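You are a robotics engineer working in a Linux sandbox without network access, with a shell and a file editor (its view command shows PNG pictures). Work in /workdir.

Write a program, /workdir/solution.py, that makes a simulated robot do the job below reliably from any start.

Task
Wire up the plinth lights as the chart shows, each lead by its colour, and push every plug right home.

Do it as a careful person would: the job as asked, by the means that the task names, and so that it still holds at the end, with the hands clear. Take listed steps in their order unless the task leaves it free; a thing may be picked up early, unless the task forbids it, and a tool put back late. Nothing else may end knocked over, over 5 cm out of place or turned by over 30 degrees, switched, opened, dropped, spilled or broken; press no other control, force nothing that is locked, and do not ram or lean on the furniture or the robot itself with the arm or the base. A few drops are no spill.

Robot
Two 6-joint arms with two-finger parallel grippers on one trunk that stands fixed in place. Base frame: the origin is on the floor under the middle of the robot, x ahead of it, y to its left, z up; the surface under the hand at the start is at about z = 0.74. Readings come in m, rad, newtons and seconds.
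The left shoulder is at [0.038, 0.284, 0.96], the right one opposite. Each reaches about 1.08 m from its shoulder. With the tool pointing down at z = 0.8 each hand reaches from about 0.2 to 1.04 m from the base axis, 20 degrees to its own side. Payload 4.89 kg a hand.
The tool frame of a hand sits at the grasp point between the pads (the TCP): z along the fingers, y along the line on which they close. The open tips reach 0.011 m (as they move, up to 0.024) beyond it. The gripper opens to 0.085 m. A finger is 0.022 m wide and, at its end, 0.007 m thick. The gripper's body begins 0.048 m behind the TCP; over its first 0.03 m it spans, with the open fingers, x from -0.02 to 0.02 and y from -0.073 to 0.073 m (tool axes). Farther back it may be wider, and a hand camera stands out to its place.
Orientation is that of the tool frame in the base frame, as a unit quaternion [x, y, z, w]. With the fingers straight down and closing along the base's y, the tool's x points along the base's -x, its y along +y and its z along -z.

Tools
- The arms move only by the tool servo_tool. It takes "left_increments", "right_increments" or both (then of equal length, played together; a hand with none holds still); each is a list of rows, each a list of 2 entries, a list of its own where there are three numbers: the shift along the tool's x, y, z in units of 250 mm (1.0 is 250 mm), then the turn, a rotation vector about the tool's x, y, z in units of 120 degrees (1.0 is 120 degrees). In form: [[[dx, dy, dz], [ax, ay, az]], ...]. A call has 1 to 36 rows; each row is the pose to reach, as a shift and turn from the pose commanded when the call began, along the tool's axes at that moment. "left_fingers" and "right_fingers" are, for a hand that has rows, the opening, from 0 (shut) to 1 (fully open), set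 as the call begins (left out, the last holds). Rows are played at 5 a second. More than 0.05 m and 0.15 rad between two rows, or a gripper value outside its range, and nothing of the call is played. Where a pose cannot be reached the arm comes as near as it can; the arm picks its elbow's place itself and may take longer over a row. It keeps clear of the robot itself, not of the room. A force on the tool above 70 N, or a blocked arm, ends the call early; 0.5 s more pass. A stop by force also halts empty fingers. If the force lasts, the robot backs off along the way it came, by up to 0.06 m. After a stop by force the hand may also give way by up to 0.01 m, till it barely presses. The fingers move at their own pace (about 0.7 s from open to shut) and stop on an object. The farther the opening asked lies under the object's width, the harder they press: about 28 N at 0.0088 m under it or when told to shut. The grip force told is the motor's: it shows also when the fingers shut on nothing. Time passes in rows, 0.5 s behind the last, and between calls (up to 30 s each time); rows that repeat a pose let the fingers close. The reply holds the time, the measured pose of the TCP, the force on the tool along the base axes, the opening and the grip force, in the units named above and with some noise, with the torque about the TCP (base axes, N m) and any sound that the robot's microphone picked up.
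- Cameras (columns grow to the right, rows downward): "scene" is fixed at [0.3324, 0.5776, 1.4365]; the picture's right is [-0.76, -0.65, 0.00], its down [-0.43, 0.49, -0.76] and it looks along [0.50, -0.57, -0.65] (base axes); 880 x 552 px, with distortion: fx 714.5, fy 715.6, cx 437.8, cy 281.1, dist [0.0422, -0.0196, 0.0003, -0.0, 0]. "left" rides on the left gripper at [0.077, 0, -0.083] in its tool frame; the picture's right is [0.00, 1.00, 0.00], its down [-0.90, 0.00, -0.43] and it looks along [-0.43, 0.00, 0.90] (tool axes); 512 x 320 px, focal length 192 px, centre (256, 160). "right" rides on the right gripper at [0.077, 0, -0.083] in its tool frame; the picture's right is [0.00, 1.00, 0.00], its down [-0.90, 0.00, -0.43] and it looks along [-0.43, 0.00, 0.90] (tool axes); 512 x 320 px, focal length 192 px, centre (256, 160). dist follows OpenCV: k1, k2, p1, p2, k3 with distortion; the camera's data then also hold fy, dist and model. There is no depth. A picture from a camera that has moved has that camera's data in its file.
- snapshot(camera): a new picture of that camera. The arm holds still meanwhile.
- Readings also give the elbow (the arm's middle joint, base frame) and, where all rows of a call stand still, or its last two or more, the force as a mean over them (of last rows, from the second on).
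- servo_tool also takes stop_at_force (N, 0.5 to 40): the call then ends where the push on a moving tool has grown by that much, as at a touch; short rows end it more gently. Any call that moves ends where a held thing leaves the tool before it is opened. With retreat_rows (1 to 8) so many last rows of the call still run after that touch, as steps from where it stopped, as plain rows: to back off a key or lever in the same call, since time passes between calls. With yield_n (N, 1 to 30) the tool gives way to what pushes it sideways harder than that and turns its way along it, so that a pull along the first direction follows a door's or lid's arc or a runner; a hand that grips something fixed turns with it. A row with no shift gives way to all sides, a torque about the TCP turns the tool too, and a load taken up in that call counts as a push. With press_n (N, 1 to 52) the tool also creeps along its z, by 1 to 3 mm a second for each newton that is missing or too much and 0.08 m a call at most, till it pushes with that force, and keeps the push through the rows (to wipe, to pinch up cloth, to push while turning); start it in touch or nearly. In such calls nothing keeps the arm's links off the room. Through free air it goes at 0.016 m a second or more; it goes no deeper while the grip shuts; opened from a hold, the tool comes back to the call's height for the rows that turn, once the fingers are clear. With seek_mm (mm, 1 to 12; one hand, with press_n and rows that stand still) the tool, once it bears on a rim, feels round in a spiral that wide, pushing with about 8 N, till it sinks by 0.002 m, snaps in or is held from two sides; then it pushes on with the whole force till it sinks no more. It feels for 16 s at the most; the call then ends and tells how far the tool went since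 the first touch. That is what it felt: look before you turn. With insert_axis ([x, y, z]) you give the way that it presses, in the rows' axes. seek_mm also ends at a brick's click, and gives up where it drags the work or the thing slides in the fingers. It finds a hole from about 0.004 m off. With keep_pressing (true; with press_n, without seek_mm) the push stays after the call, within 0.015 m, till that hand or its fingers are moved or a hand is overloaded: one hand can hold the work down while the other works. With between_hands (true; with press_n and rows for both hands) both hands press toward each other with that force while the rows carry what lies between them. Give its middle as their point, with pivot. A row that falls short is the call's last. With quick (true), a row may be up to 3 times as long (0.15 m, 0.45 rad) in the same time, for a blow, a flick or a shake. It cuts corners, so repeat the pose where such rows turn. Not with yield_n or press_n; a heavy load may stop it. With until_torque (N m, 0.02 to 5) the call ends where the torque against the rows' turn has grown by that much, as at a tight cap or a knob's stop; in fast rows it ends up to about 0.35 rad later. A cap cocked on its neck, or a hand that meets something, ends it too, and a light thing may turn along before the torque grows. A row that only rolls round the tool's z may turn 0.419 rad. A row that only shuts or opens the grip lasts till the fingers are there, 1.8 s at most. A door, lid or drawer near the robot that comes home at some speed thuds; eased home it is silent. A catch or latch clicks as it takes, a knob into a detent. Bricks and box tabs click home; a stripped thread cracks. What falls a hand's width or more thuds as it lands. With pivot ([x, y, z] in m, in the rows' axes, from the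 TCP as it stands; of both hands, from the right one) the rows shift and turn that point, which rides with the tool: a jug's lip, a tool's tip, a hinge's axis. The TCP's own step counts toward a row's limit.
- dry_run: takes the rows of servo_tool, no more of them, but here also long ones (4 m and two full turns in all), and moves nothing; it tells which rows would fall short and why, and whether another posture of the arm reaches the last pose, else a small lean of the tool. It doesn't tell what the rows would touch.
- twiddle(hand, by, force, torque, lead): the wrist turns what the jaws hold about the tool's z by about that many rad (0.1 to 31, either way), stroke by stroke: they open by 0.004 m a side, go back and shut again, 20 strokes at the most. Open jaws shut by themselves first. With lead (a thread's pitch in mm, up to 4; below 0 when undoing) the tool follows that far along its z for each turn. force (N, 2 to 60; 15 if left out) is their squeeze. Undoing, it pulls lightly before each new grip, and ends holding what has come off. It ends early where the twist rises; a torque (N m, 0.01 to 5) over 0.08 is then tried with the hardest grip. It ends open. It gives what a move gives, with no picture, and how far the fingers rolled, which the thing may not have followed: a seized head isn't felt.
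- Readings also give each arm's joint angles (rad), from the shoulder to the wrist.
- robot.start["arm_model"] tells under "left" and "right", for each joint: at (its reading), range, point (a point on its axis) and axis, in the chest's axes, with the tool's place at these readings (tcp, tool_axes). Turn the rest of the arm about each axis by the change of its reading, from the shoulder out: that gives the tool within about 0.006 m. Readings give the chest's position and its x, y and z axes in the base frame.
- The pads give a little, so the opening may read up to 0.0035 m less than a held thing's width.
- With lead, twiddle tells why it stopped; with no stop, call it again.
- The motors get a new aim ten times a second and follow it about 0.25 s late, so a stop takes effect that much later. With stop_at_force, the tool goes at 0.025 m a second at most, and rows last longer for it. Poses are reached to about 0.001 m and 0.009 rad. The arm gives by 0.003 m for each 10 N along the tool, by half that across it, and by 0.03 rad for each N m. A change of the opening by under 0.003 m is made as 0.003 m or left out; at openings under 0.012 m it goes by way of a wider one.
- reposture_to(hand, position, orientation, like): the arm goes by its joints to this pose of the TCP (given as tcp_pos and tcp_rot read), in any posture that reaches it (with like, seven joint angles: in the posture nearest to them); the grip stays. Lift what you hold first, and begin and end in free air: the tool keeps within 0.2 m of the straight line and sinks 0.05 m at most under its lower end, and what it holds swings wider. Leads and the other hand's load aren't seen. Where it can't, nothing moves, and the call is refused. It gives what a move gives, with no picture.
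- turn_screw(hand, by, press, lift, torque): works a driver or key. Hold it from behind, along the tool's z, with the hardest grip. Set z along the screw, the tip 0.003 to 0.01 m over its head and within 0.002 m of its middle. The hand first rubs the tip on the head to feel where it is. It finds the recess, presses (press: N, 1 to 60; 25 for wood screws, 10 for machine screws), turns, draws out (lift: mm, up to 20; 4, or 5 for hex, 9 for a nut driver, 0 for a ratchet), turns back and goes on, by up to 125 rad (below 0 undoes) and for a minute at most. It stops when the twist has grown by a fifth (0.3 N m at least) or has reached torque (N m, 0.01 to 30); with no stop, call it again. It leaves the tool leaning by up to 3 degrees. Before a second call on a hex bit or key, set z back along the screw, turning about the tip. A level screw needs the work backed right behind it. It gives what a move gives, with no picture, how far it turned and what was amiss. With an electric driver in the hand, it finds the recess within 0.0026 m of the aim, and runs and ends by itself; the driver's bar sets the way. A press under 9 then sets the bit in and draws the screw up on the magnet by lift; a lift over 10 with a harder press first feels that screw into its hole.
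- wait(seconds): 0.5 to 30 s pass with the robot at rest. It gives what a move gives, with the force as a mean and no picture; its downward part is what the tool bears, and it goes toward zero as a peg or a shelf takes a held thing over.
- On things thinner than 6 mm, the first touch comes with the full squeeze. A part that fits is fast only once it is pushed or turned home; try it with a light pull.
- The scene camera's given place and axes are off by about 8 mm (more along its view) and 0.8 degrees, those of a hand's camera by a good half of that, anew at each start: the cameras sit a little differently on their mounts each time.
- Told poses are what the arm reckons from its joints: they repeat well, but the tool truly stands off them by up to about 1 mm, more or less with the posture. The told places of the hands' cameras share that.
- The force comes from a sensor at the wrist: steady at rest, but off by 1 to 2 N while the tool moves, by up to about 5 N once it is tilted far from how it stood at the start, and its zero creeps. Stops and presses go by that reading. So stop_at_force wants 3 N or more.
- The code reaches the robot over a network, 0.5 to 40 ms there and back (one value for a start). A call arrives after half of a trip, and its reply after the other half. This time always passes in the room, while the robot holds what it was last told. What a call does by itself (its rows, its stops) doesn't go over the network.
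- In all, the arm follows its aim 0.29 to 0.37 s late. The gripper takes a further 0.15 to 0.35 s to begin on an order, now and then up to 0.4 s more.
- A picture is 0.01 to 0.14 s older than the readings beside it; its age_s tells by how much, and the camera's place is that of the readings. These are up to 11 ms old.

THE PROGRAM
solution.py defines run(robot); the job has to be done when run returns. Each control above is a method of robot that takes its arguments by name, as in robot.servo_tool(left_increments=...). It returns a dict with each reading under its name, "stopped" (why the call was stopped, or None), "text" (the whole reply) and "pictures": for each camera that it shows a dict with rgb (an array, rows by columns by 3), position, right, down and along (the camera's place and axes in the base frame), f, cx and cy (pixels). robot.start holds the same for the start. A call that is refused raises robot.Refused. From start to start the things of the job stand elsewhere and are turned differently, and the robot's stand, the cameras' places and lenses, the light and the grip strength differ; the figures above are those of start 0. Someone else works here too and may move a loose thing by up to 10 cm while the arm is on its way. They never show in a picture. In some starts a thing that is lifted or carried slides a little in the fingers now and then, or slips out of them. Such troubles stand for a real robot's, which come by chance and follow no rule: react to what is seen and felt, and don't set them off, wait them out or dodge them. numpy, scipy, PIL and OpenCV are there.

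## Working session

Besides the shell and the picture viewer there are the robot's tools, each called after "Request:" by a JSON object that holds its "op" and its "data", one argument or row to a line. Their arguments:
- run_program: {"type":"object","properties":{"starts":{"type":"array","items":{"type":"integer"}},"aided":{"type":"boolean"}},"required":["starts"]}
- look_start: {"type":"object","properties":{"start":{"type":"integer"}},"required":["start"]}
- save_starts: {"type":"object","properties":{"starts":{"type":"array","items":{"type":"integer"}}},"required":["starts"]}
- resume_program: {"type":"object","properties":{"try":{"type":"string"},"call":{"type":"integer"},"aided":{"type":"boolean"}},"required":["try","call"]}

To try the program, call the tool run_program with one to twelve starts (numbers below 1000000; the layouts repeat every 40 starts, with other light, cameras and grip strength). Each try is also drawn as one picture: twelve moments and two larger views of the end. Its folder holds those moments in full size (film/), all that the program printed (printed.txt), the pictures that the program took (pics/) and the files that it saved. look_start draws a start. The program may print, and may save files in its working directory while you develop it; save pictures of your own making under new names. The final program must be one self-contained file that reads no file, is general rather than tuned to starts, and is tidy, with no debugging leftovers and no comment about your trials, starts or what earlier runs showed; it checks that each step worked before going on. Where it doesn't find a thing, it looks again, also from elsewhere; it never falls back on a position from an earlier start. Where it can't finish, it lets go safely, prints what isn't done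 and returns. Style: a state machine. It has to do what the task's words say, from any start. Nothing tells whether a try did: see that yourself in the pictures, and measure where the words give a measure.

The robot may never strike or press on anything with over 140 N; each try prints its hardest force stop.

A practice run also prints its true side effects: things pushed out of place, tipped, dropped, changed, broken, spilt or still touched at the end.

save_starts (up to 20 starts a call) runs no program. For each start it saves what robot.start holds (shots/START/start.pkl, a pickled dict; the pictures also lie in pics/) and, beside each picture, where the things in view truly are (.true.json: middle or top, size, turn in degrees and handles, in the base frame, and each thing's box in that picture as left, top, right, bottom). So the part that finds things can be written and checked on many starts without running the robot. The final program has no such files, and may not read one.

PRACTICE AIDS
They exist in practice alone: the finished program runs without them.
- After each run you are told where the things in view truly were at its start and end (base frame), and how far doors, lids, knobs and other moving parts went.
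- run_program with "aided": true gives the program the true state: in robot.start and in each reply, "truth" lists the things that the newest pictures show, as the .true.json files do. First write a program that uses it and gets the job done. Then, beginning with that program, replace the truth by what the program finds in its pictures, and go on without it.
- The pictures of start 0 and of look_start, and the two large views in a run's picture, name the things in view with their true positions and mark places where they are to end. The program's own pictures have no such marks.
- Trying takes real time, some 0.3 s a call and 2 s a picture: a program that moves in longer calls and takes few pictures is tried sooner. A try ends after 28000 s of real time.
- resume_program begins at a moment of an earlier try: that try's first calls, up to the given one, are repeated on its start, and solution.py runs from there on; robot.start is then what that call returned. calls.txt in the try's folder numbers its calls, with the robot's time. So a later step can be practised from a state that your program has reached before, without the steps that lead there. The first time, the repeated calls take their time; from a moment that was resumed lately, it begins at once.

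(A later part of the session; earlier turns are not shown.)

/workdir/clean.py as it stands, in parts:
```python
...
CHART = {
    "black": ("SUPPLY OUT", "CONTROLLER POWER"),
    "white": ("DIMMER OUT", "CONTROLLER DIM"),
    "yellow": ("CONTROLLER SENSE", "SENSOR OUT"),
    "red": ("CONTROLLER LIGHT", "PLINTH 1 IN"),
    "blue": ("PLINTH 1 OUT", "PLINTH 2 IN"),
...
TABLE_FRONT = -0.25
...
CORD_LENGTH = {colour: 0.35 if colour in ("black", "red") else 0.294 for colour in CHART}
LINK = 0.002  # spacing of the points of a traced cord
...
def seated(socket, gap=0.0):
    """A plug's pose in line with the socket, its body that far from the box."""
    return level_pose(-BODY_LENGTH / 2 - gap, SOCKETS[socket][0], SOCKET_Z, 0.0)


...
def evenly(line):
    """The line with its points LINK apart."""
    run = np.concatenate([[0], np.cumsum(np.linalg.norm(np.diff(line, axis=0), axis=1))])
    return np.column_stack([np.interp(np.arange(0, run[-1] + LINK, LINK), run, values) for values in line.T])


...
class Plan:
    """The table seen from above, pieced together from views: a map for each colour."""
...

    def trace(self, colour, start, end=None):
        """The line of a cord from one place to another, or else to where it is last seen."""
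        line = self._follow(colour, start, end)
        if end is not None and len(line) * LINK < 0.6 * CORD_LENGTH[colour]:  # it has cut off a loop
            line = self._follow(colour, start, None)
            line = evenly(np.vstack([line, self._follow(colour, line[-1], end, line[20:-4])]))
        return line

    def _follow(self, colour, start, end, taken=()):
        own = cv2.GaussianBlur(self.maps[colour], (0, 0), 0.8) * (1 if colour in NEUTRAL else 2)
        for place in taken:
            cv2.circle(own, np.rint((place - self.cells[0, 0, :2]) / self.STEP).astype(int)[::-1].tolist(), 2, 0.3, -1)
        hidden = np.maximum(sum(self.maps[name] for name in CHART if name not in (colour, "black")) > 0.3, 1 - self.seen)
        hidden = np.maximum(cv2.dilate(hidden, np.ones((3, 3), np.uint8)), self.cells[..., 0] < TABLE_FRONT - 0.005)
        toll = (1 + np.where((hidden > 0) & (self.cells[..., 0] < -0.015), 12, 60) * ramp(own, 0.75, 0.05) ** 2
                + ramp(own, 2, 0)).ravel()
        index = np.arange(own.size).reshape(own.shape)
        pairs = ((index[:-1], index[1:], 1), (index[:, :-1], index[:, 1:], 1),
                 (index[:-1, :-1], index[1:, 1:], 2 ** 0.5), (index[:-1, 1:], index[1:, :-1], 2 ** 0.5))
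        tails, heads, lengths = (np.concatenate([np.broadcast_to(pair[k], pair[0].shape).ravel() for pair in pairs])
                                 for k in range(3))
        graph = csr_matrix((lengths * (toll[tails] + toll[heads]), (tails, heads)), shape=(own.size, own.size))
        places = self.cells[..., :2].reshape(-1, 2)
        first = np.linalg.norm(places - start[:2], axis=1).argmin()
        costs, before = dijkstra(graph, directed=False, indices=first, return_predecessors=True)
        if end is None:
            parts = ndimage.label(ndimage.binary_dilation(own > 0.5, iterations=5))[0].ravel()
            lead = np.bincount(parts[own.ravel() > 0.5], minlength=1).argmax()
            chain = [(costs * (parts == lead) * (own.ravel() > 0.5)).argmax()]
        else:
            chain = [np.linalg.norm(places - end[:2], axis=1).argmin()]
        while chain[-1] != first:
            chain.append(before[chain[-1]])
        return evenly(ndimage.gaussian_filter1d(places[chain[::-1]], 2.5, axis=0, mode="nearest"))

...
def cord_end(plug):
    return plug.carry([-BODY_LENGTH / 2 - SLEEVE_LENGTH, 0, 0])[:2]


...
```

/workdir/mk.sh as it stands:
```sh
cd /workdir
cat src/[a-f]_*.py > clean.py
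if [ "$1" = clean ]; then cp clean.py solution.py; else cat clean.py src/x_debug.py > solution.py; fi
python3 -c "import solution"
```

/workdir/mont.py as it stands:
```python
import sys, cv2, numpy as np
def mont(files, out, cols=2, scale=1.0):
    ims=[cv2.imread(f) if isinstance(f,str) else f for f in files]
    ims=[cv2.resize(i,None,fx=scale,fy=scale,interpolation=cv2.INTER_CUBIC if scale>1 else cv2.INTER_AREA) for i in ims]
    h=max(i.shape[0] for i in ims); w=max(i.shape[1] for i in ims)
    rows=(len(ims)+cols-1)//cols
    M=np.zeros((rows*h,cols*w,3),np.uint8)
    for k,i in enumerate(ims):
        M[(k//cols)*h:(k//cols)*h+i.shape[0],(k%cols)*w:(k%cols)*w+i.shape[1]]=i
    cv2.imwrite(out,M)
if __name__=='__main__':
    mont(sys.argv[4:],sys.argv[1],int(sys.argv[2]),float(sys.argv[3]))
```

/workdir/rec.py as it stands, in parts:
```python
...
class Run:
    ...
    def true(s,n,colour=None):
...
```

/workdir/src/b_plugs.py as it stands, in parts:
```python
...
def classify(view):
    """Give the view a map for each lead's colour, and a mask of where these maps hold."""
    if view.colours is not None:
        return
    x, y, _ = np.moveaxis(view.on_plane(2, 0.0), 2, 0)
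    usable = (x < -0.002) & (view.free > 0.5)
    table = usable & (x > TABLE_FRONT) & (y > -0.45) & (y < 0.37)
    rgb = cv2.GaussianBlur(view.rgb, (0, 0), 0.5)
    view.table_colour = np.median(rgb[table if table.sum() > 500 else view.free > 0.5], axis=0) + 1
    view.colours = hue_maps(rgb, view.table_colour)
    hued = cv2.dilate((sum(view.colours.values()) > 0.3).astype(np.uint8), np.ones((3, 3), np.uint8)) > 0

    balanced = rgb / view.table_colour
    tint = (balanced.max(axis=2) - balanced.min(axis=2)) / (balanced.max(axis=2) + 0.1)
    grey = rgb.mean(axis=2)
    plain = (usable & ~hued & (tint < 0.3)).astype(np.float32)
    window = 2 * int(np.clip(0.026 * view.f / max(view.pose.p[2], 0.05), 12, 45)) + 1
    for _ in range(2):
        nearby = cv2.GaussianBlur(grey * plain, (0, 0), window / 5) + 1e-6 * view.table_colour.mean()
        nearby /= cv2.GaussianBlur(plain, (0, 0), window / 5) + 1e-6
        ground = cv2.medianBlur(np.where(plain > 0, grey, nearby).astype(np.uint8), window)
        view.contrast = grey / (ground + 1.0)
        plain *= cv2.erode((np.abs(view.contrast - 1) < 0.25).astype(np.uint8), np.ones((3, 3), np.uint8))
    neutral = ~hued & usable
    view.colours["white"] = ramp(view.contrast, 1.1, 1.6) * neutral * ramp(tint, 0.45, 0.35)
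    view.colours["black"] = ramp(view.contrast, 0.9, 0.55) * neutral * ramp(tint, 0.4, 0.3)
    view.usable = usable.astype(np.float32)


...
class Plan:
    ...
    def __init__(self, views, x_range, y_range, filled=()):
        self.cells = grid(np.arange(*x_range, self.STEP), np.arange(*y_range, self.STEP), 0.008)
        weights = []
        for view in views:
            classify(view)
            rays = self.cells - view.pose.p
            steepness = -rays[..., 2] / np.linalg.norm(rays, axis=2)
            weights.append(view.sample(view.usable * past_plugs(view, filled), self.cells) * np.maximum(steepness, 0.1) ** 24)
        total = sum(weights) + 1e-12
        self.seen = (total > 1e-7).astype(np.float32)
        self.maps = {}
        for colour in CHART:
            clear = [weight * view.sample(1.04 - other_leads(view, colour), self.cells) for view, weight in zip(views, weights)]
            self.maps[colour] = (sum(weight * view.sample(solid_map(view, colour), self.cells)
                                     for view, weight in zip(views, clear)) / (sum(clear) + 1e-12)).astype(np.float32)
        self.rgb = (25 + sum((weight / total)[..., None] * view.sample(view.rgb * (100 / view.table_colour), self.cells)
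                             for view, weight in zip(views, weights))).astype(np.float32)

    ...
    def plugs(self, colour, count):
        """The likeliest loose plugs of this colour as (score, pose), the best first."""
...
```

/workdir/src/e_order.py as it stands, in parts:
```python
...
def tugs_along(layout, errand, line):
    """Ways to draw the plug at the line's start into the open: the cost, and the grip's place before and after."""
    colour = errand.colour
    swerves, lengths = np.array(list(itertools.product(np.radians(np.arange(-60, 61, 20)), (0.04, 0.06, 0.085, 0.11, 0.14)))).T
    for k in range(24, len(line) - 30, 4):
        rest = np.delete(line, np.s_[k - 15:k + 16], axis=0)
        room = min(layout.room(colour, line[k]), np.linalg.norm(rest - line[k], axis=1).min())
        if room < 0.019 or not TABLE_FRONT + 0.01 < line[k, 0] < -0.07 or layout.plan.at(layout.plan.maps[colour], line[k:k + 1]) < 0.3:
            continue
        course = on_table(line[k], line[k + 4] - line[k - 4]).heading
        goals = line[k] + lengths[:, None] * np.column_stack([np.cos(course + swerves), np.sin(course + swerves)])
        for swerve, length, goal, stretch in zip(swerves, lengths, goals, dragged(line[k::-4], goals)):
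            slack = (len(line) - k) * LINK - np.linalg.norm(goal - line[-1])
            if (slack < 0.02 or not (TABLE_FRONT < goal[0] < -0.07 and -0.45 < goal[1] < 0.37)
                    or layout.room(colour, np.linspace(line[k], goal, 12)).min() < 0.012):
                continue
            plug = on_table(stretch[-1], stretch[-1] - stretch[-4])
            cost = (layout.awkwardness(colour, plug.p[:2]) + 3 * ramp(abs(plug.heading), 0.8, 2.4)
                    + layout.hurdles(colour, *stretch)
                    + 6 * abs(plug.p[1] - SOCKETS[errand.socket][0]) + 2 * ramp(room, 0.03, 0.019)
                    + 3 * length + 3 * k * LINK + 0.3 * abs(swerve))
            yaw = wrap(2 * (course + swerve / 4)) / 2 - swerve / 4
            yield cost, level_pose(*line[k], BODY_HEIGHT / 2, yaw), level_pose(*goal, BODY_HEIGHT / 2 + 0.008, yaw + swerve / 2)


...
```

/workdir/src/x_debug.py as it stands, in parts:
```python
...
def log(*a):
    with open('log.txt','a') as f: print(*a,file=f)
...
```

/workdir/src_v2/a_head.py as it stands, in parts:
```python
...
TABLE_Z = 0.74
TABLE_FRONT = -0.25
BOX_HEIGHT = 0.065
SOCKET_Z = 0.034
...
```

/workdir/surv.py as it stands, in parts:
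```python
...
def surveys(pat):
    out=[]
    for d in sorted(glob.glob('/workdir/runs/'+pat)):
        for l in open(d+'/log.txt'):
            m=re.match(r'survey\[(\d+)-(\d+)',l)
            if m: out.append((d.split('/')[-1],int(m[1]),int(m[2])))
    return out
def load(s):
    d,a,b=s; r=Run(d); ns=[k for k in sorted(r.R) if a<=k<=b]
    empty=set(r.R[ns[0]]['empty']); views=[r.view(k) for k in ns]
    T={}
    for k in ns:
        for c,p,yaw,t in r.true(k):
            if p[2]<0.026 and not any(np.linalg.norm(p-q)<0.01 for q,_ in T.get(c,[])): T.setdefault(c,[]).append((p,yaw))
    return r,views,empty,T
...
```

View /workdir/v/a.png

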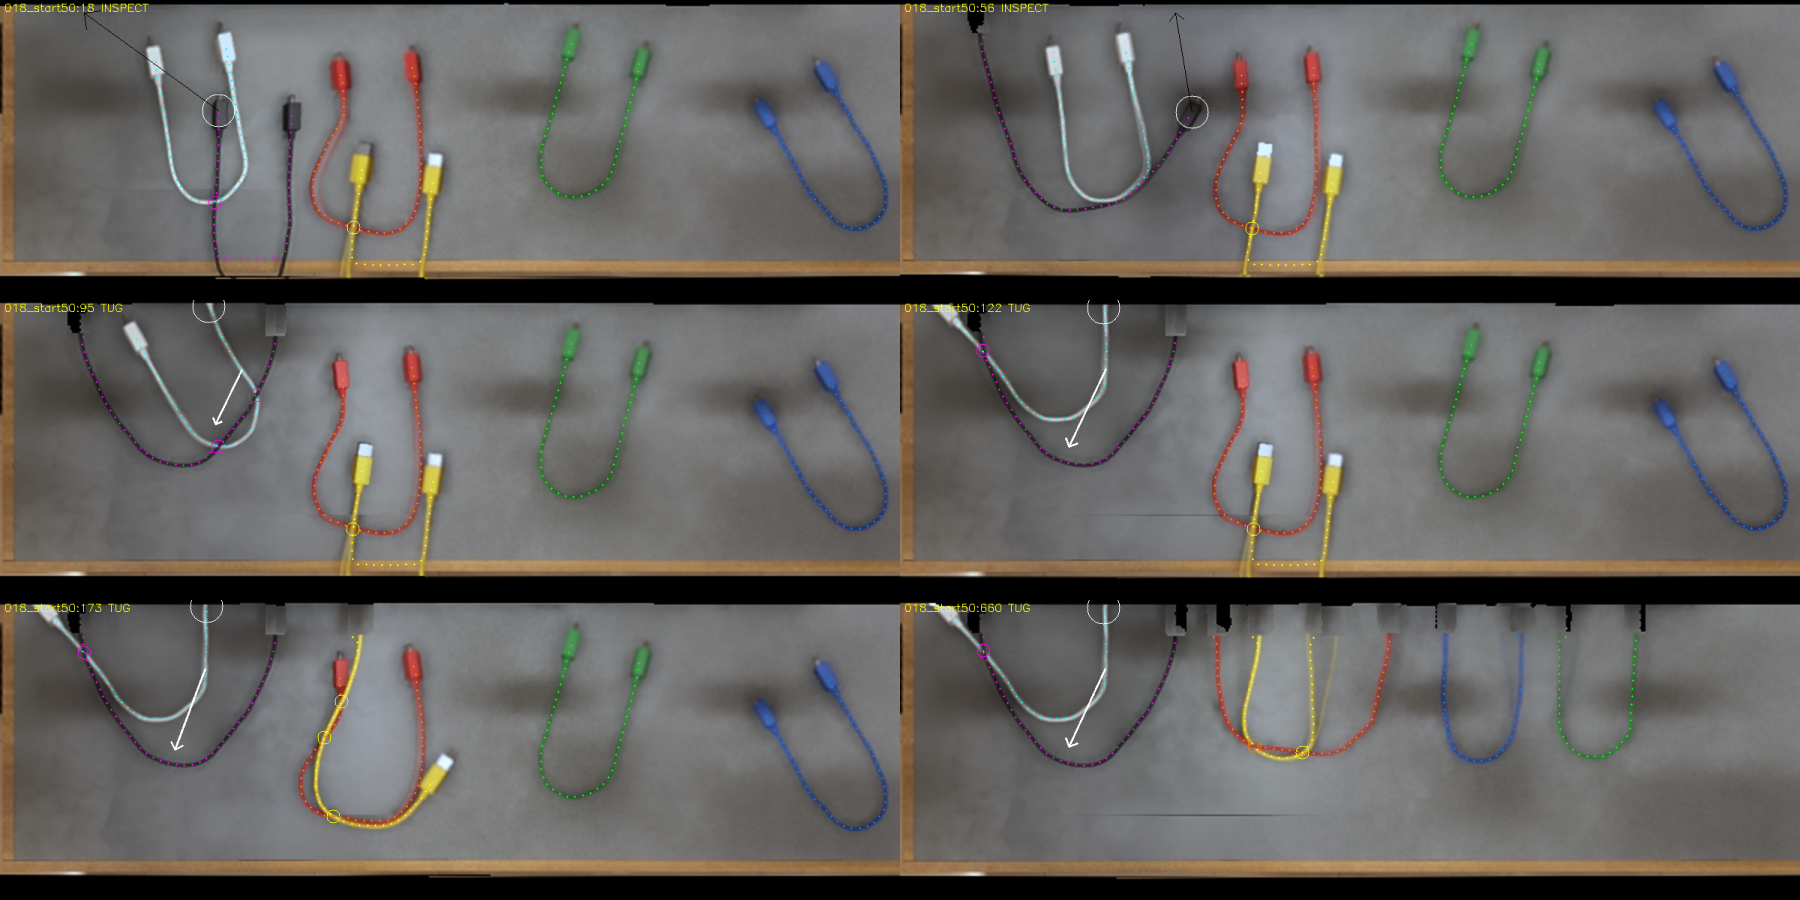

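```bash
cd /workdir && cp -r src src_v3 && cat plan_img.py rec.py trc.py surv.py | cut -c1-220; ls runs | tail -40 | tr '\n' ' '
```

```text
from rec import *
def ortho(r,n0,step=0.001):
    ns=[n for n in sorted(r.R) if n>=n0][:4]
    V=[r.view(n) for n in ns]
    cells=S.grid(np.arange(-0.3,0.03,step),np.arange(-0.5,0.4,step),0.008)
    W=[];I=[]
    for v in V:
        rays=cells-v.pose.p; st=-rays[...,2]/np.linalg.norm(rays,axis=2)
        W.append(v.sample(v.free,cells)*np.maximum(st,0.1)**40+1e-30); I.append(v.sample(v.rgb*(110/np.median(v.rgb[:170])),cells))
    im=sum(w[...,None]*i for w,i in zip(W,I))/sum(W)[...,None]
    im=np.clip(im,0,255).astype(np.uint8)[::-1,::-1,::-1].copy()
    cv2.putText(im,f"{r.d.split('/')[-1]} {n0}",(5,15),0,0.5,(0,255,255),1)
    return im
def surveys(r):
    ns=[n for n in sorted(r.R) if r.R[n]['state']=='survey']
    return ns[::4]
if __name__=='__main__':
    r=Run(sys.argv[1]); sv=surveys(r)
    ks=[int(a) for a in sys.argv[4:]] or range(len(sv))
    mont([ortho(r,sv[k]) for k in ks],'/workdir/v/a.png',int(sys.argv[2]),float(sys.argv[3])); print(sv)
import pickle,glob,json,sys,cv2,numpy as np
import clean as S
from mont import mont
class Run:
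    def __init__(s,d):
        s.d=d=glob.glob(f'/workdir/runs/{d}')[-1]
        R=pickle.load(open(d+'/rec.pkl','rb'))
        F=sorted(glob.glob(d+'/pics/*.png'),key=lambda f:int(f.split('/')[-1].split('_')[0]))
        F=[f for f in F if not f.split('/')[-1].startswith('000') and 'scene' not in f]
        s.R={}
        for r,f in zip(R,F): r['file']=f; s.R[r['n']]=r
    def bgr(s,n): return cv2.imread(s.R[n]['file'])
    def view(s,n):
        r=s.R[n]; j=json.load(open(r['file'][:-4]+'.json')); j['rgb']=s.bgr(n)[:,:,::-1].copy()
        v=S.View(j); v.pose=S.Pose(**r['bench']).inverse()@v.told@S.Pose(**r['seat']); return v
    def true(s,n,colour=None):
        r=s.R[n]; b=S.Pose(**r['bench']).inverse(); out=[]
        for t in r['truth'] or []:
            c=t['name'].split()[0]
            if t['name'].endswith(' plug') and colour in (None,c):
                yaw=np.radians(t['yaw']+90)
                p=b.carry(t['centre'])+{'yellow':-0.002,'white':-0.0025}.get(c,0)*np.array([np.cos(yaw),np.sin(yaw),0])
                out.append((c,p,S.wrap(yaw),t))
        return out
if __name__=='__main__':
    r=Run(sys.argv[1]); ims=[]
    for n in map(int,sys.argv[4:]):
        im=r.bgr(n); im=np.clip(im.astype(float)*min(2,120/np.median(im[:170])),0,255).astype(np.uint8)[::-1,::-1].copy()
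        cv2.putText(im,str(n),(5,20),0,0.6,(0,255,255),1); ims.append(im)
    mont(ims,'/workdir/v/a.png',int(sys.argv[2]),float(sys.argv[3]))
from surv import *
def one(s):
    r,views,empty,T=load(s)
    L=S.Layout(S.Plan(views,(-0.3,0.0),(-0.5,0.4),[k for k in S.SOCKETS if k not in empty]),empty); out=[]
    for c in S.CHART:
        if c in L.missing(): out.append((s,c,None,0)); continue
        l=L.lines.get(c,[]); exp=S.CORD_LENGTH[c]+0.023*len(L.wanted[c])
        out.append((s,c,len(l)*S.LINK/exp,l[:,0].min() if len(l) else 0))
    return out
if __name__=='__main__':
    with mp.Pool() as pool: R=sum(pool.map(one,surveys(sys.argv[1])[::int(sys.argv[2])]),[])
    for c in S.CHART: print(c,np.percentile([x[2] for x in R if x[1]==c and x[2] is not None],[0,2,10,50,90,98,100]).round(2))
    B=[x for x in R if x[2] is None or not((0.84 if x[3]>-0.245 else 0.5)<x[2]<1.15)]
    print(len(B),'of',len(R),' '.join(f"{x[0][0][1:].replace('_start','/')}:{x[0][1]}{x[1][:3]}={x[2] and round(x[2],2)}" for x in B)[:1500])
import os; os.environ['OMP_NUM_THREADS']='1'; os.environ['OPENBLAS_NUM_THREADS']='1'
from rec import *
import re,multiprocessing as mp
cv2.setNumThreads(1)
def surveys(pat):
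    out=[]
    for d in sorted(glob.glob('/workdir/runs/'+pat)):
        for l in open(d+'/log.txt'):
            m=re.match(r'survey\[(\d+)-(\d+)',l)
            if m: out.append((d.split('/')[-1],int(m[1]),int(m[2])))
    return out
def load(s):
    d,a,b=s; r=Run(d); ns=[k for k in sorted(r.R) if a<=k<=b]
    empty=set(r.R[ns[0]]['empty']); views=[r.view(k) for k in ns]
    T={}
    for k in ns:
        for c,p,yaw,t in r.true(k):
            if p[2]<0.026 and not any(np.linalg.norm(p-q)<0.01 for q,_ in T.get(c,[])): T.setdefault(c,[]).append((p,yaw))
    return r,views,empty,T
def one(s):
    r,views,empty,T=load(s)
    P=S.Plan(views,(-0.3,0.0),(-0.5,0.4),[k for k in S.SOCKETS if k not in empty]); out=[]
    for c,ks in S.CHART.items():
        w=sum(k in empty for k in ks)
        if w and len(T.get(c,[]))==w:
            F=P.plugs(c,w+1)
            row=[]
            for sc,p in F:
                q,yaw=min(T[c],key=lambda t:np.linalg.norm(t[0][:2]-p.p[:2]))
                row.append((sc,np.linalg.norm(q[:2]-p.p[:2]),abs(S.wrap(yaw-p.heading)),p.p[:2]))
            out.append((s,c,w,row))
    return out
if __name__=='__main__':
    with mp.Pool() as pool: R=sum(pool.map(one,surveys(sys.argv[1])),[])
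    pickle.dump(R,open('surv.pkl','wb'))
    good=[x[0] for s,c,w,row in R for x in row if x[1]<0.012 and x[2]<0.6]
    bad=[x[0] for s,c,w,row in R for x in row if not(x[1]<0.012 and x[2]<0.6)]
    print(len(R),'true',np.percentile(good,[0,1,2,5,25,50]).round(2),'false',np.percentile(bad,[50,90,95,99,100]).round(2))
    k=0
    for s,c,w,row in R:
        if len(row)<w or any(not(x[1]<0.012 and x[2]<0.6 and x[0]>0.55) for x in row[:w]):
            k+=1
            if k<25: print(s[:2],c,w,[(round(x[0],2),round(x[1]*1000),round(x[2]*57)) for x in row])
    print('bad',k)
012_start4 013_start2 014_start15 015_start10 015_start11 015_start12 015_start14 015_start15 015_start2 015_start4 015_start5 015_start6 015_start7 015_start8 015_start9 016_start16 016_start17 016_start18 016_start19 016_start20 016_start21 016_start22 016_start23 016_start24 016_start25 016_start26 016_start5 017_start16 018_start0 018_start1 018_start13 018_start27 018_start28 018_start29 018_start3 018_start42 018_start50 018_start55 018_start56 018_start58 
```

```bash
cd /workdir && python3 - <<'E'
import re
p='src/b_plugs.py'; s=open(p).read()
old=s[s.index("    def trace(self"):s.index("    def _follow")]
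new='''    def trace(self, colour, start=None, end=None):
        """The line of a cord from one place to another; an end that isn't given is where it is last seen."""
        if start is None:
            thickest = cv2.GaussianBlur(self.maps[colour] * (self.cells[..., 0] > TABLE_FRONT + 0.01), (0, 0), 8) * self.maps[colour]
            start = self._follow(colour, self.cells.reshape(-1, 3)[thickest.argmax()], None)[-1]
        line = self._follow(colour, start, end)
        if end is not None and len(line) * LINK < 0.6 * CORD_LENGTH[colour]:  # it has cut off a loop
            line = self._follow(colour, start, None)
            line = evenly(np.vstack([line, self._follow(colour, line[-1], end, line[20:-4])]))
        return line

'''
s=s.replace(old,new)
old=s[s.index("        costs, before = dijkstra"):s.index("        else:\n            chain = [np.linalg.norm(places - end")]
new='''        before = dijkstra(graph, directed=False, indices=first, return_predecessors=True)[1]
        if end is None:
            gain = np.select([own > 0.5, hidden > 0], [1.0, -0.2], -1.5).ravel()
            gain[first], before[first] = 0.0, first
            earlier = before
            for _ in range(10):  # sums the gain along the way to each cell
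                gain, earlier = gain + gain[earlier], earlier[earlier]
            chain = [gain.argmax()]
'''
s=s.replace(old,new); open(p,'w').write(s)
E
cp clean.py clean_old.py; sh mk.sh
cat > trc2.py <<'E'
from surv import *
import clean_old as O
def one(s):
    r,views,empty,T=load(s)
    P=S.Plan(views,(-0.3,0.0),(-0.5,0.4),[k for k in S.SOCKETS if k not in empty]); out=[]
    for c,ks in S.CHART.items():
        w=sum(k in empty for k in ks)
        if w and len(T.get(c,[]))==w:
            ends=[S.cord_end(S.seated(k)) for k in ks if k not in empty]+[p[:2] for p,_ in T[c]]
            a,b=ends
            new=np.linalg.norm(P.trace(c,a)[-1]-b); old=np.linalg.norm(O.Plan._follow(P,c,a,None)[-1]-b)
            l=P.trace(c); both=min(max(np.linalg.norm(l[0]-a),np.linalg.norm(l[-1]-b)),max(np.linalg.norm(l[0]-b),np.linalg.norm(l[-1]-a)))
            out.append((s,c,old,new,both))
    return out
if __name__=='__main__':
    with mp.Pool() as pool: R=sum(pool.map(one,surveys(sys.argv[1])[::int(sys.argv[2])]),[])
    for c in S.CHART:
        A=np.array([x[2:] for x in R if x[1]==c]).reshape(-1,3); print(c,len(A),(A>0.035).sum(axis=0))
    print(' '.join(f"{x[0][0][1:].replace('_start','/')}:{x[0][1]}{x[1][:3]}={x[3]*1000:.0f},{x[4]*1000:.0f}" for x in R if max(x[3:])>0.035)[:1800])
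E
time python3 trc2.py '01[568]*' 4
```

```text
black 32 [8 0 0]
white 58 [19 17 22]
yellow 93 [28 19 22]
red 73 [13  4  5]
blue 120 [19  0  0]
green 0 [0 0 0]
15/10:16yel=474,472 15/10:109yel=474,472 15/10:236red=131,131 15/10:286red=132,131 15/10:344red=120,121 15/14:116whi=12,47 15/15:488yel=14,35 15/5:47yel=465,464 15/5:142whi=163,91 15/5:142yel=462,461 15/5:269whi=163,93 15/5:384whi=163,101 15/5:462whi=163,93 15/6:133whi=83,90 15/6:259whi=165,144 15/6:370whi=164,143 15/9:80yel=383,382 15/9:198yel=383,383 15/9:415yel=395,394 16/16:188yel=395,394 16/16:335yel=371,371 16/16:433yel=457,455 16/19:47whi=13,110 16/24:16yel=280,221 16/24:141yel=285,225 16/5:71yel=469,468 16/5:197yel=463,463 18/28:40yel=189,189 18/28:91yel=312,311 18/28:226whi=13,106 18/28:226yel=307,306 18/28:356yel=155,139 18/42:159whi=14,101 18/42:159yel=13,232 18/42:314yel=14,230 18/50:132whi=42,414 18/50:195whi=42,43 18/50:195yel=190,190 18/50:228whi=42,43 18/50:285whi=42,42 18/50:328whi=41,43 18/50:384whi=41,43 18/50:417whi=42,42 18/50:417red=13,35 18/50:506whi=43,45 18/50:562whi=41,43 18/50:619whi=42,42 18/56:94red=164,164 18/58:256whi=14,81
real	1m26.934s
user	2m26.466s
sys	0m14.710s
```

```bash
cd /workdir && python3 - <<'E'
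p='src/b_plugs.py'; s=open(p).read()
s=s.replace('''            gain = np.select([own > 0.5, hidden > 0], [1.0, -0.2], -1.5).ravel()
''','''            gain = np.select([(own > 0.5) & self.inland, hidden > 0], [1.0, -0.2], -1.5).ravel()
''')
s=s.replace('''            thickest = cv2.GaussianBlur(self.maps[colour] * (self.cells[..., 0] > TABLE_FRONT + 0.01), (0, 0), 8) * self.maps[colour]
''','''            own = self.maps[colour] * self.inland
            thickest = own * cv2.GaussianBlur(own, (0, 0), 3)
''')
s=s.replace('''        weights = []
        for view in views:
            classify(view)
            rays''','''        self.inland = (self.cells[..., 0] > TABLE_FRONT + 0.008) & (self.cells[..., 1] < TABLE_LEFT)
        weights = []
        for view in views:
            classify(view)
            rays''')
s=s.replace("(y > -0.45) & (y < 0.37)","(y > TABLE_RIGHT) & (y < TABLE_LEFT)")
open(p,'w').write(s)
p='src/a_head.py'; s=open(p).read()
s=s.replace("TABLE_FRONT = -0.25\n","TABLE_FRONT, TABLE_LEFT, TABLE_RIGHT = -0.25, 0.37, -0.45  # of the part that is safely inside its edges\n"); open(p,'w').write(s)
p='src/e_order.py'; s=open(p).read()
s=s.replace("-0.45 < goal[1] < 0.37","TABLE_RIGHT < goal[1] < TABLE_LEFT"); open(p,'w').write(s)
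E
sh mk.sh; time python3 trc2.py '01[568]*' 4
```

```text
black 32 [8 0 0]
white 58 [19 20 25]
yellow 93 [28  5  6]
red 73 [13  4  5]
blue 120 [19  0  0]
green 0 [0 0 0]
15/10:236red=131,131 15/10:286red=132,130 15/10:344red=120,121 15/14:116whi=12,47 15/15:488yel=14,35 15/2:113whi=75,151 15/5:142whi=163,91 15/5:269whi=163,93 15/5:384whi=163,101 15/5:462whi=163,93 15/6:133whi=57,64 15/6:259whi=57,64 15/6:370whi=57,63 16/16:433yel=126,122 16/19:47whi=13,110 18/27:55whi=111,111 18/28:40yel=125,126 18/28:91yel=143,143 18/28:226whi=13,106 18/28:226yel=143,143 18/28:356yel=155,139 18/42:16whi=76,150 18/42:159whi=14,101 18/50:132whi=42,345 18/50:195whi=42,43 18/50:228whi=42,43 18/50:285whi=42,42 18/50:328whi=41,43 18/50:384whi=41,43 18/50:417whi=42,42 18/50:417red=13,35 18/50:506whi=43,45 18/50:562whi=41,43 18/50:619whi=42,42 18/56:94red=164,164 18/58:256whi=14,81
real	1m28.071s
user	2m29.206s
sys	0m14.268s
```

```bash
cd /workdir && cat > t10.py <<'E'
from surv import *
import plan_img
ims=[]
for a in sys.argv[1:]:
    d,n,c=a.split(':'); n=int(n)
    r,views,empty,T=load((d,n,n+5)); c=[k for k in S.CHART if k.startswith(c)][0]
    P=S.Plan(views,(-0.3,0.0),(-0.5,0.4),[k for k in S.SOCKETS if k not in empty])
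    ends=[S.cord_end(S.seated(k)) for k in S.CHART[c] if k not in empty]+[p[:2] for p,_ in T[c]]
    z=2
    im=cv2.resize(np.clip((P.rgb-25)*1.2,0,255).astype(np.uint8)[::-1,::-1,::-1],None,fx=z,fy=z,interpolation=cv2.INTER_CUBIC)
    m=cv2.resize((P.maps[c]*255).astype(np.uint8)[::-1,::-1],None,fx=z,fy=z)[...,None].repeat(3,2)
    px=lambda p:(int(((P.cells[0,-1,1]-p[1])/P.STEP+.5)*z),int(((P.cells[-1,0,0]-p[0])/P.STEP+.5)*z))
    for p in P.trace(c,ends[0])[::3]: cv2.circle(m,px(p),1,(0,0,255),-1)
    for p in P.trace(c)[::3]: cv2.circle(im,px(p),1,(255,0,255),-1)
    for e in ends: cv2.circle(m,px(e),8,(0,255,0),1)
    o=np.hstack([im[:,:760],m[:,:760]]); cv2.putText(o,a,(5,15),0,0.5,(0,255,255),1); ims.append(o)
mont(ims,'v/a.png',2,0.6)
E
python3 t10.py 015_start10:236:red 015_start2:113:whi 015_start5:142:whi 015_start6:133:whi 016_start19:47:whi 018_start27:55:whi 018_start28:91:yel 018_start42:16:whi 018_start50:132:whi 018_start56:94:red
```

```text
(no output)
```

View /workdir/v/a.png

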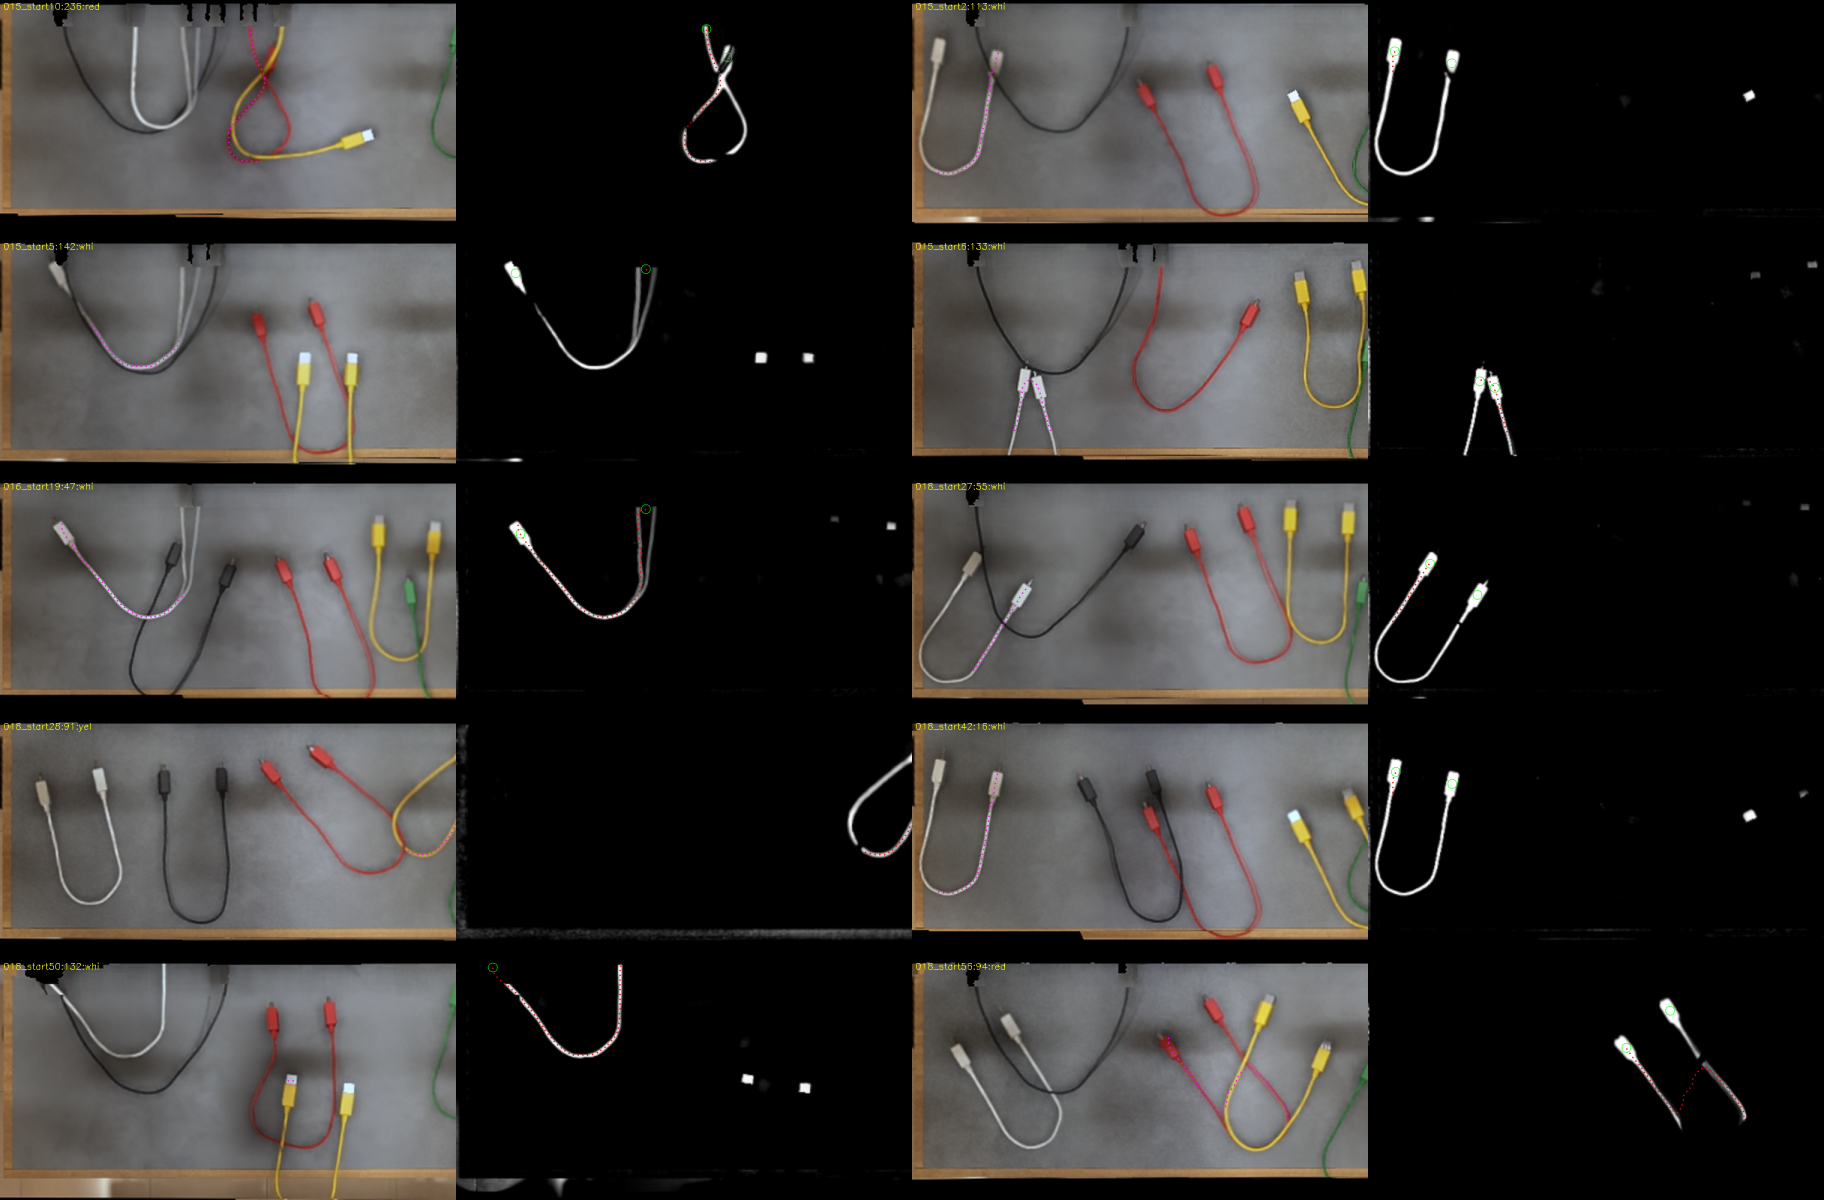

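```bash
cd /workdir && python3 - <<'E'
p='src/b_plugs.py'; s=open(p).read()
s=s.replace("np.select([(own > 0.5) & self.inland, hidden > 0]","np.select([(own > 0.35) & self.inland, hidden > 0]")
s=s.replace("(self.cells[..., 1] < TABLE_LEFT)","(self.cells[..., 1] < TABLE_LEFT + 0.016)")
s=s.replace('''            own = self.maps[colour] * self.inland
            thickest = own * cv2.GaussianBlur(own, (0, 0), 3)
            start = self._follow(colour, self.cells.reshape(-1, 3)[thickest.argmax()], None)[-1]
''','''            parts, count = ndimage.label((self.maps[colour] > 0.5) & self.inland)
            if not count:
                return np.zeros((0, 2))
            longest = np.argmax([parts[box].shape[0] + parts[box].shape[1] for box in ndimage.find_objects(parts)]) + 1
            start = self._follow(colour, self.cells[parts == longest][0], None)[-1]
''')
open(p,'w').write(s)
E
sh mk.sh; time python3 trc2.py '01[568]*' 4
```

```text
black 32 [8 6 7]
white 58 [19 17 17]
yellow 93 [28  5  6]
red 73 [13  3  3]
blue 120 [19  0  0]
green 0 [0 0 0]
15/10:236red=132,132 15/10:286red=132,132 15/10:344red=120,120 15/15:488yel=14,37 15/4:48bla=73,73 15/5:269whi=83,83 15/5:384whi=92,92 15/5:462whi=88,88 15/6:133whi=57,64 15/6:259whi=57,64 15/6:370whi=57,63 16/16:433yel=126,123 16/18:104bla=100,100 16/19:47bla=23,77 16/24:16bla=46,46 18/1:133bla=61,61 18/13:55bla=62,62 18/27:55whi=136,117 18/28:40yel=125,136 18/28:91yel=143,136 18/28:226yel=143,136 18/28:356yel=156,139 18/50:132whi=43,45 18/50:195whi=41,41 18/50:228whi=40,40 18/50:285whi=42,43 18/50:328whi=41,41 18/50:384whi=41,43 18/50:417whi=42,43 18/50:506whi=43,43 18/50:562whi=41,43 18/50:619whi=42,43 18/58:158bla=52,52
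real	1m25.801s
user	2m28.545s
sys	0m9.101s
```

```bash
cd /workdir && python3 - <<'E'
p='src/b_plugs.py'; s=open(p).read()
s=s.replace('''            gain = np.select([(own > 0.35) & self.inland, hidden > 0], [1.0, -0.2], -1.5).ravel()
''','''            shown = (own > (0.5 if colour == "black" else 0.35)) & self.inland
            gain = np.select([shown, hidden > 0], [1.0, -0.2], -1.5).ravel()
''')
open(p,'w').write(s)
E
sh mk.sh
cat > acc.py <<'E'
from surv import *
def groups(pat):
    out=[]
    for d in sorted(glob.glob('/workdir/runs/'+pat)):
        g=[]
        for l in open(d+'/log.txt'):
            m=re.match(r'survey\[(\d+)-(\d+)\] -> (\w+)',l)
            if m:
                g.append((int(m[1]),int(m[2])))
                if m[3]=='CHOOSE':
                    if len(g)>1: out.append((d.split('/')[-1],g))
                    g=[]
    return out
def one(x):
    d,g=x; V=[]; res=[]
    for a,b in g:
        r,views,empty,T=load((d,a,b)); V+=views
        f=[k for k in S.SOCKETS if k not in empty]
        def ev(vs):
            P=S.Plan(vs,(-0.3,0.0),(-0.5,0.4),f); miss=bad=0
            for c,ks in S.CHART.items():
                w=sum(k in empty for k in ks)
                if not w: continue
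                F=[p for sc,p in P.plugs(c,w) if sc>0.5]; miss+=w-len(F)
                if len(T.get(c,[]))==w: bad+=sum(min(np.linalg.norm(q[:2]-p.p[:2]) for q,_ in T[c])>0.012 for p in F)
            return f"{miss}{'!'*bad}"
        res.append(ev(views)+('/'+ev(V) if len(V)>4 else ''))
    return f"{d[1:].replace('_start','/')}:{g[0][0]} "+' '.join(res)
if __name__=='__main__':
    with mp.Pool() as pool: print(' | '.join(pool.map(one,groups(sys.argv[1]))))
E
time python3 acc.py '01[568]*' | cut -c1-2500
```

```text
15/10:236 1 0/0 | 15/10:268 1 0/0 | 15/10:286 1 0/0 | 15/10:304 1 0/0 | 16/20:356 1 0/0 | 16/20:378 1 0/0 | 16/5:197 1 0/0 | 18/28:64 1 1/1 1/1 | 18/50:93 1 1/1 1/1 | 18/50:120 1 1/1 2/1 | 18/50:171 1 1/1 3/1 | 18/50:195 2 1/1 3/1 | 18/50:222 1 1/1 2/1 | 18/50:273 1 1/1 2/1 | 18/50:301 1 1/1 2/1 | 18/50:328 1 1/1 2/1 | 18/50:378 1 1/1 2/1 | 18/50:405 1 1/1 2/1 | 18/50:456 1 1/1 2/1 | 18/50:506 1 1/1 2/1 | 18/50:556 1 1/1 2/1 | 18/50:607 1 1/1 2/1 | 18/50:658 1 1/1 2/1 | 18/58:152 1 1/1 1/1
real	3m6.068s
user	5m30.975s
sys	0m1.549s
```

```bash
cd /workdir && cat > shove.py <<'E'
from surv import *
for d in sorted(glob.glob('runs/'+sys.argv[1])):
    r=Run(d.split('/')[-1]); L=open(d+'/log.txt').read().split('\n'); ev=[]; last=None
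    for l in L:
        m=re.match(r'survey\[(\d+)-(\d+)',l)
        if m:
            T={}
            for k in [k for k in sorted(r.R) if int(m[1])<=k<=int(m[2])]:
                for c,p,yaw,t in r.true(k):
                    if p[2]<0.026 and not any(np.linalg.norm(p-q)<0.01 for q in T.get(c,[])): T.setdefault(c,[]).append(p)
            if last and act:
                for c in T:
                    if c!=act.split()[0] and len(T[c])==len(last.get(c,[])):
                        for p in T[c]:
                            q=min(last[c],key=lambda q:np.linalg.norm(p-q))
                            if np.linalg.norm(p-q)>0.02 and p[0]>-0.05 and p[0]-q[0]>0.012: ev.append(f"{n0}:{act}: {c[:3]} {(q[:2]*1000).round().astype(int).tolist()}>{(p[:2]*1000).round().astype(int).tolist()}")
            last=T; act=None; n0=m[1]
        m=re.match(r'choose\[.*?s\) (\w+ -> .*?) (left|right)',l)
        if m: act=m[1]
    if ev: print(d[6:].replace('_start','/'),' | '.join(ev))
E
python3 shove.py '01[568]*' | cut -c1-420
```

```text
15/10 48:black -> CONTROLLER POWER: whi [-49, 174]>[12, 196]
18/50 55:black -> CONTROLLER POWER: whi [-62, 244]>[-39, 263] | 55:black -> CONTROLLER POWER: whi [-50, 173]>[17, 195]
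```

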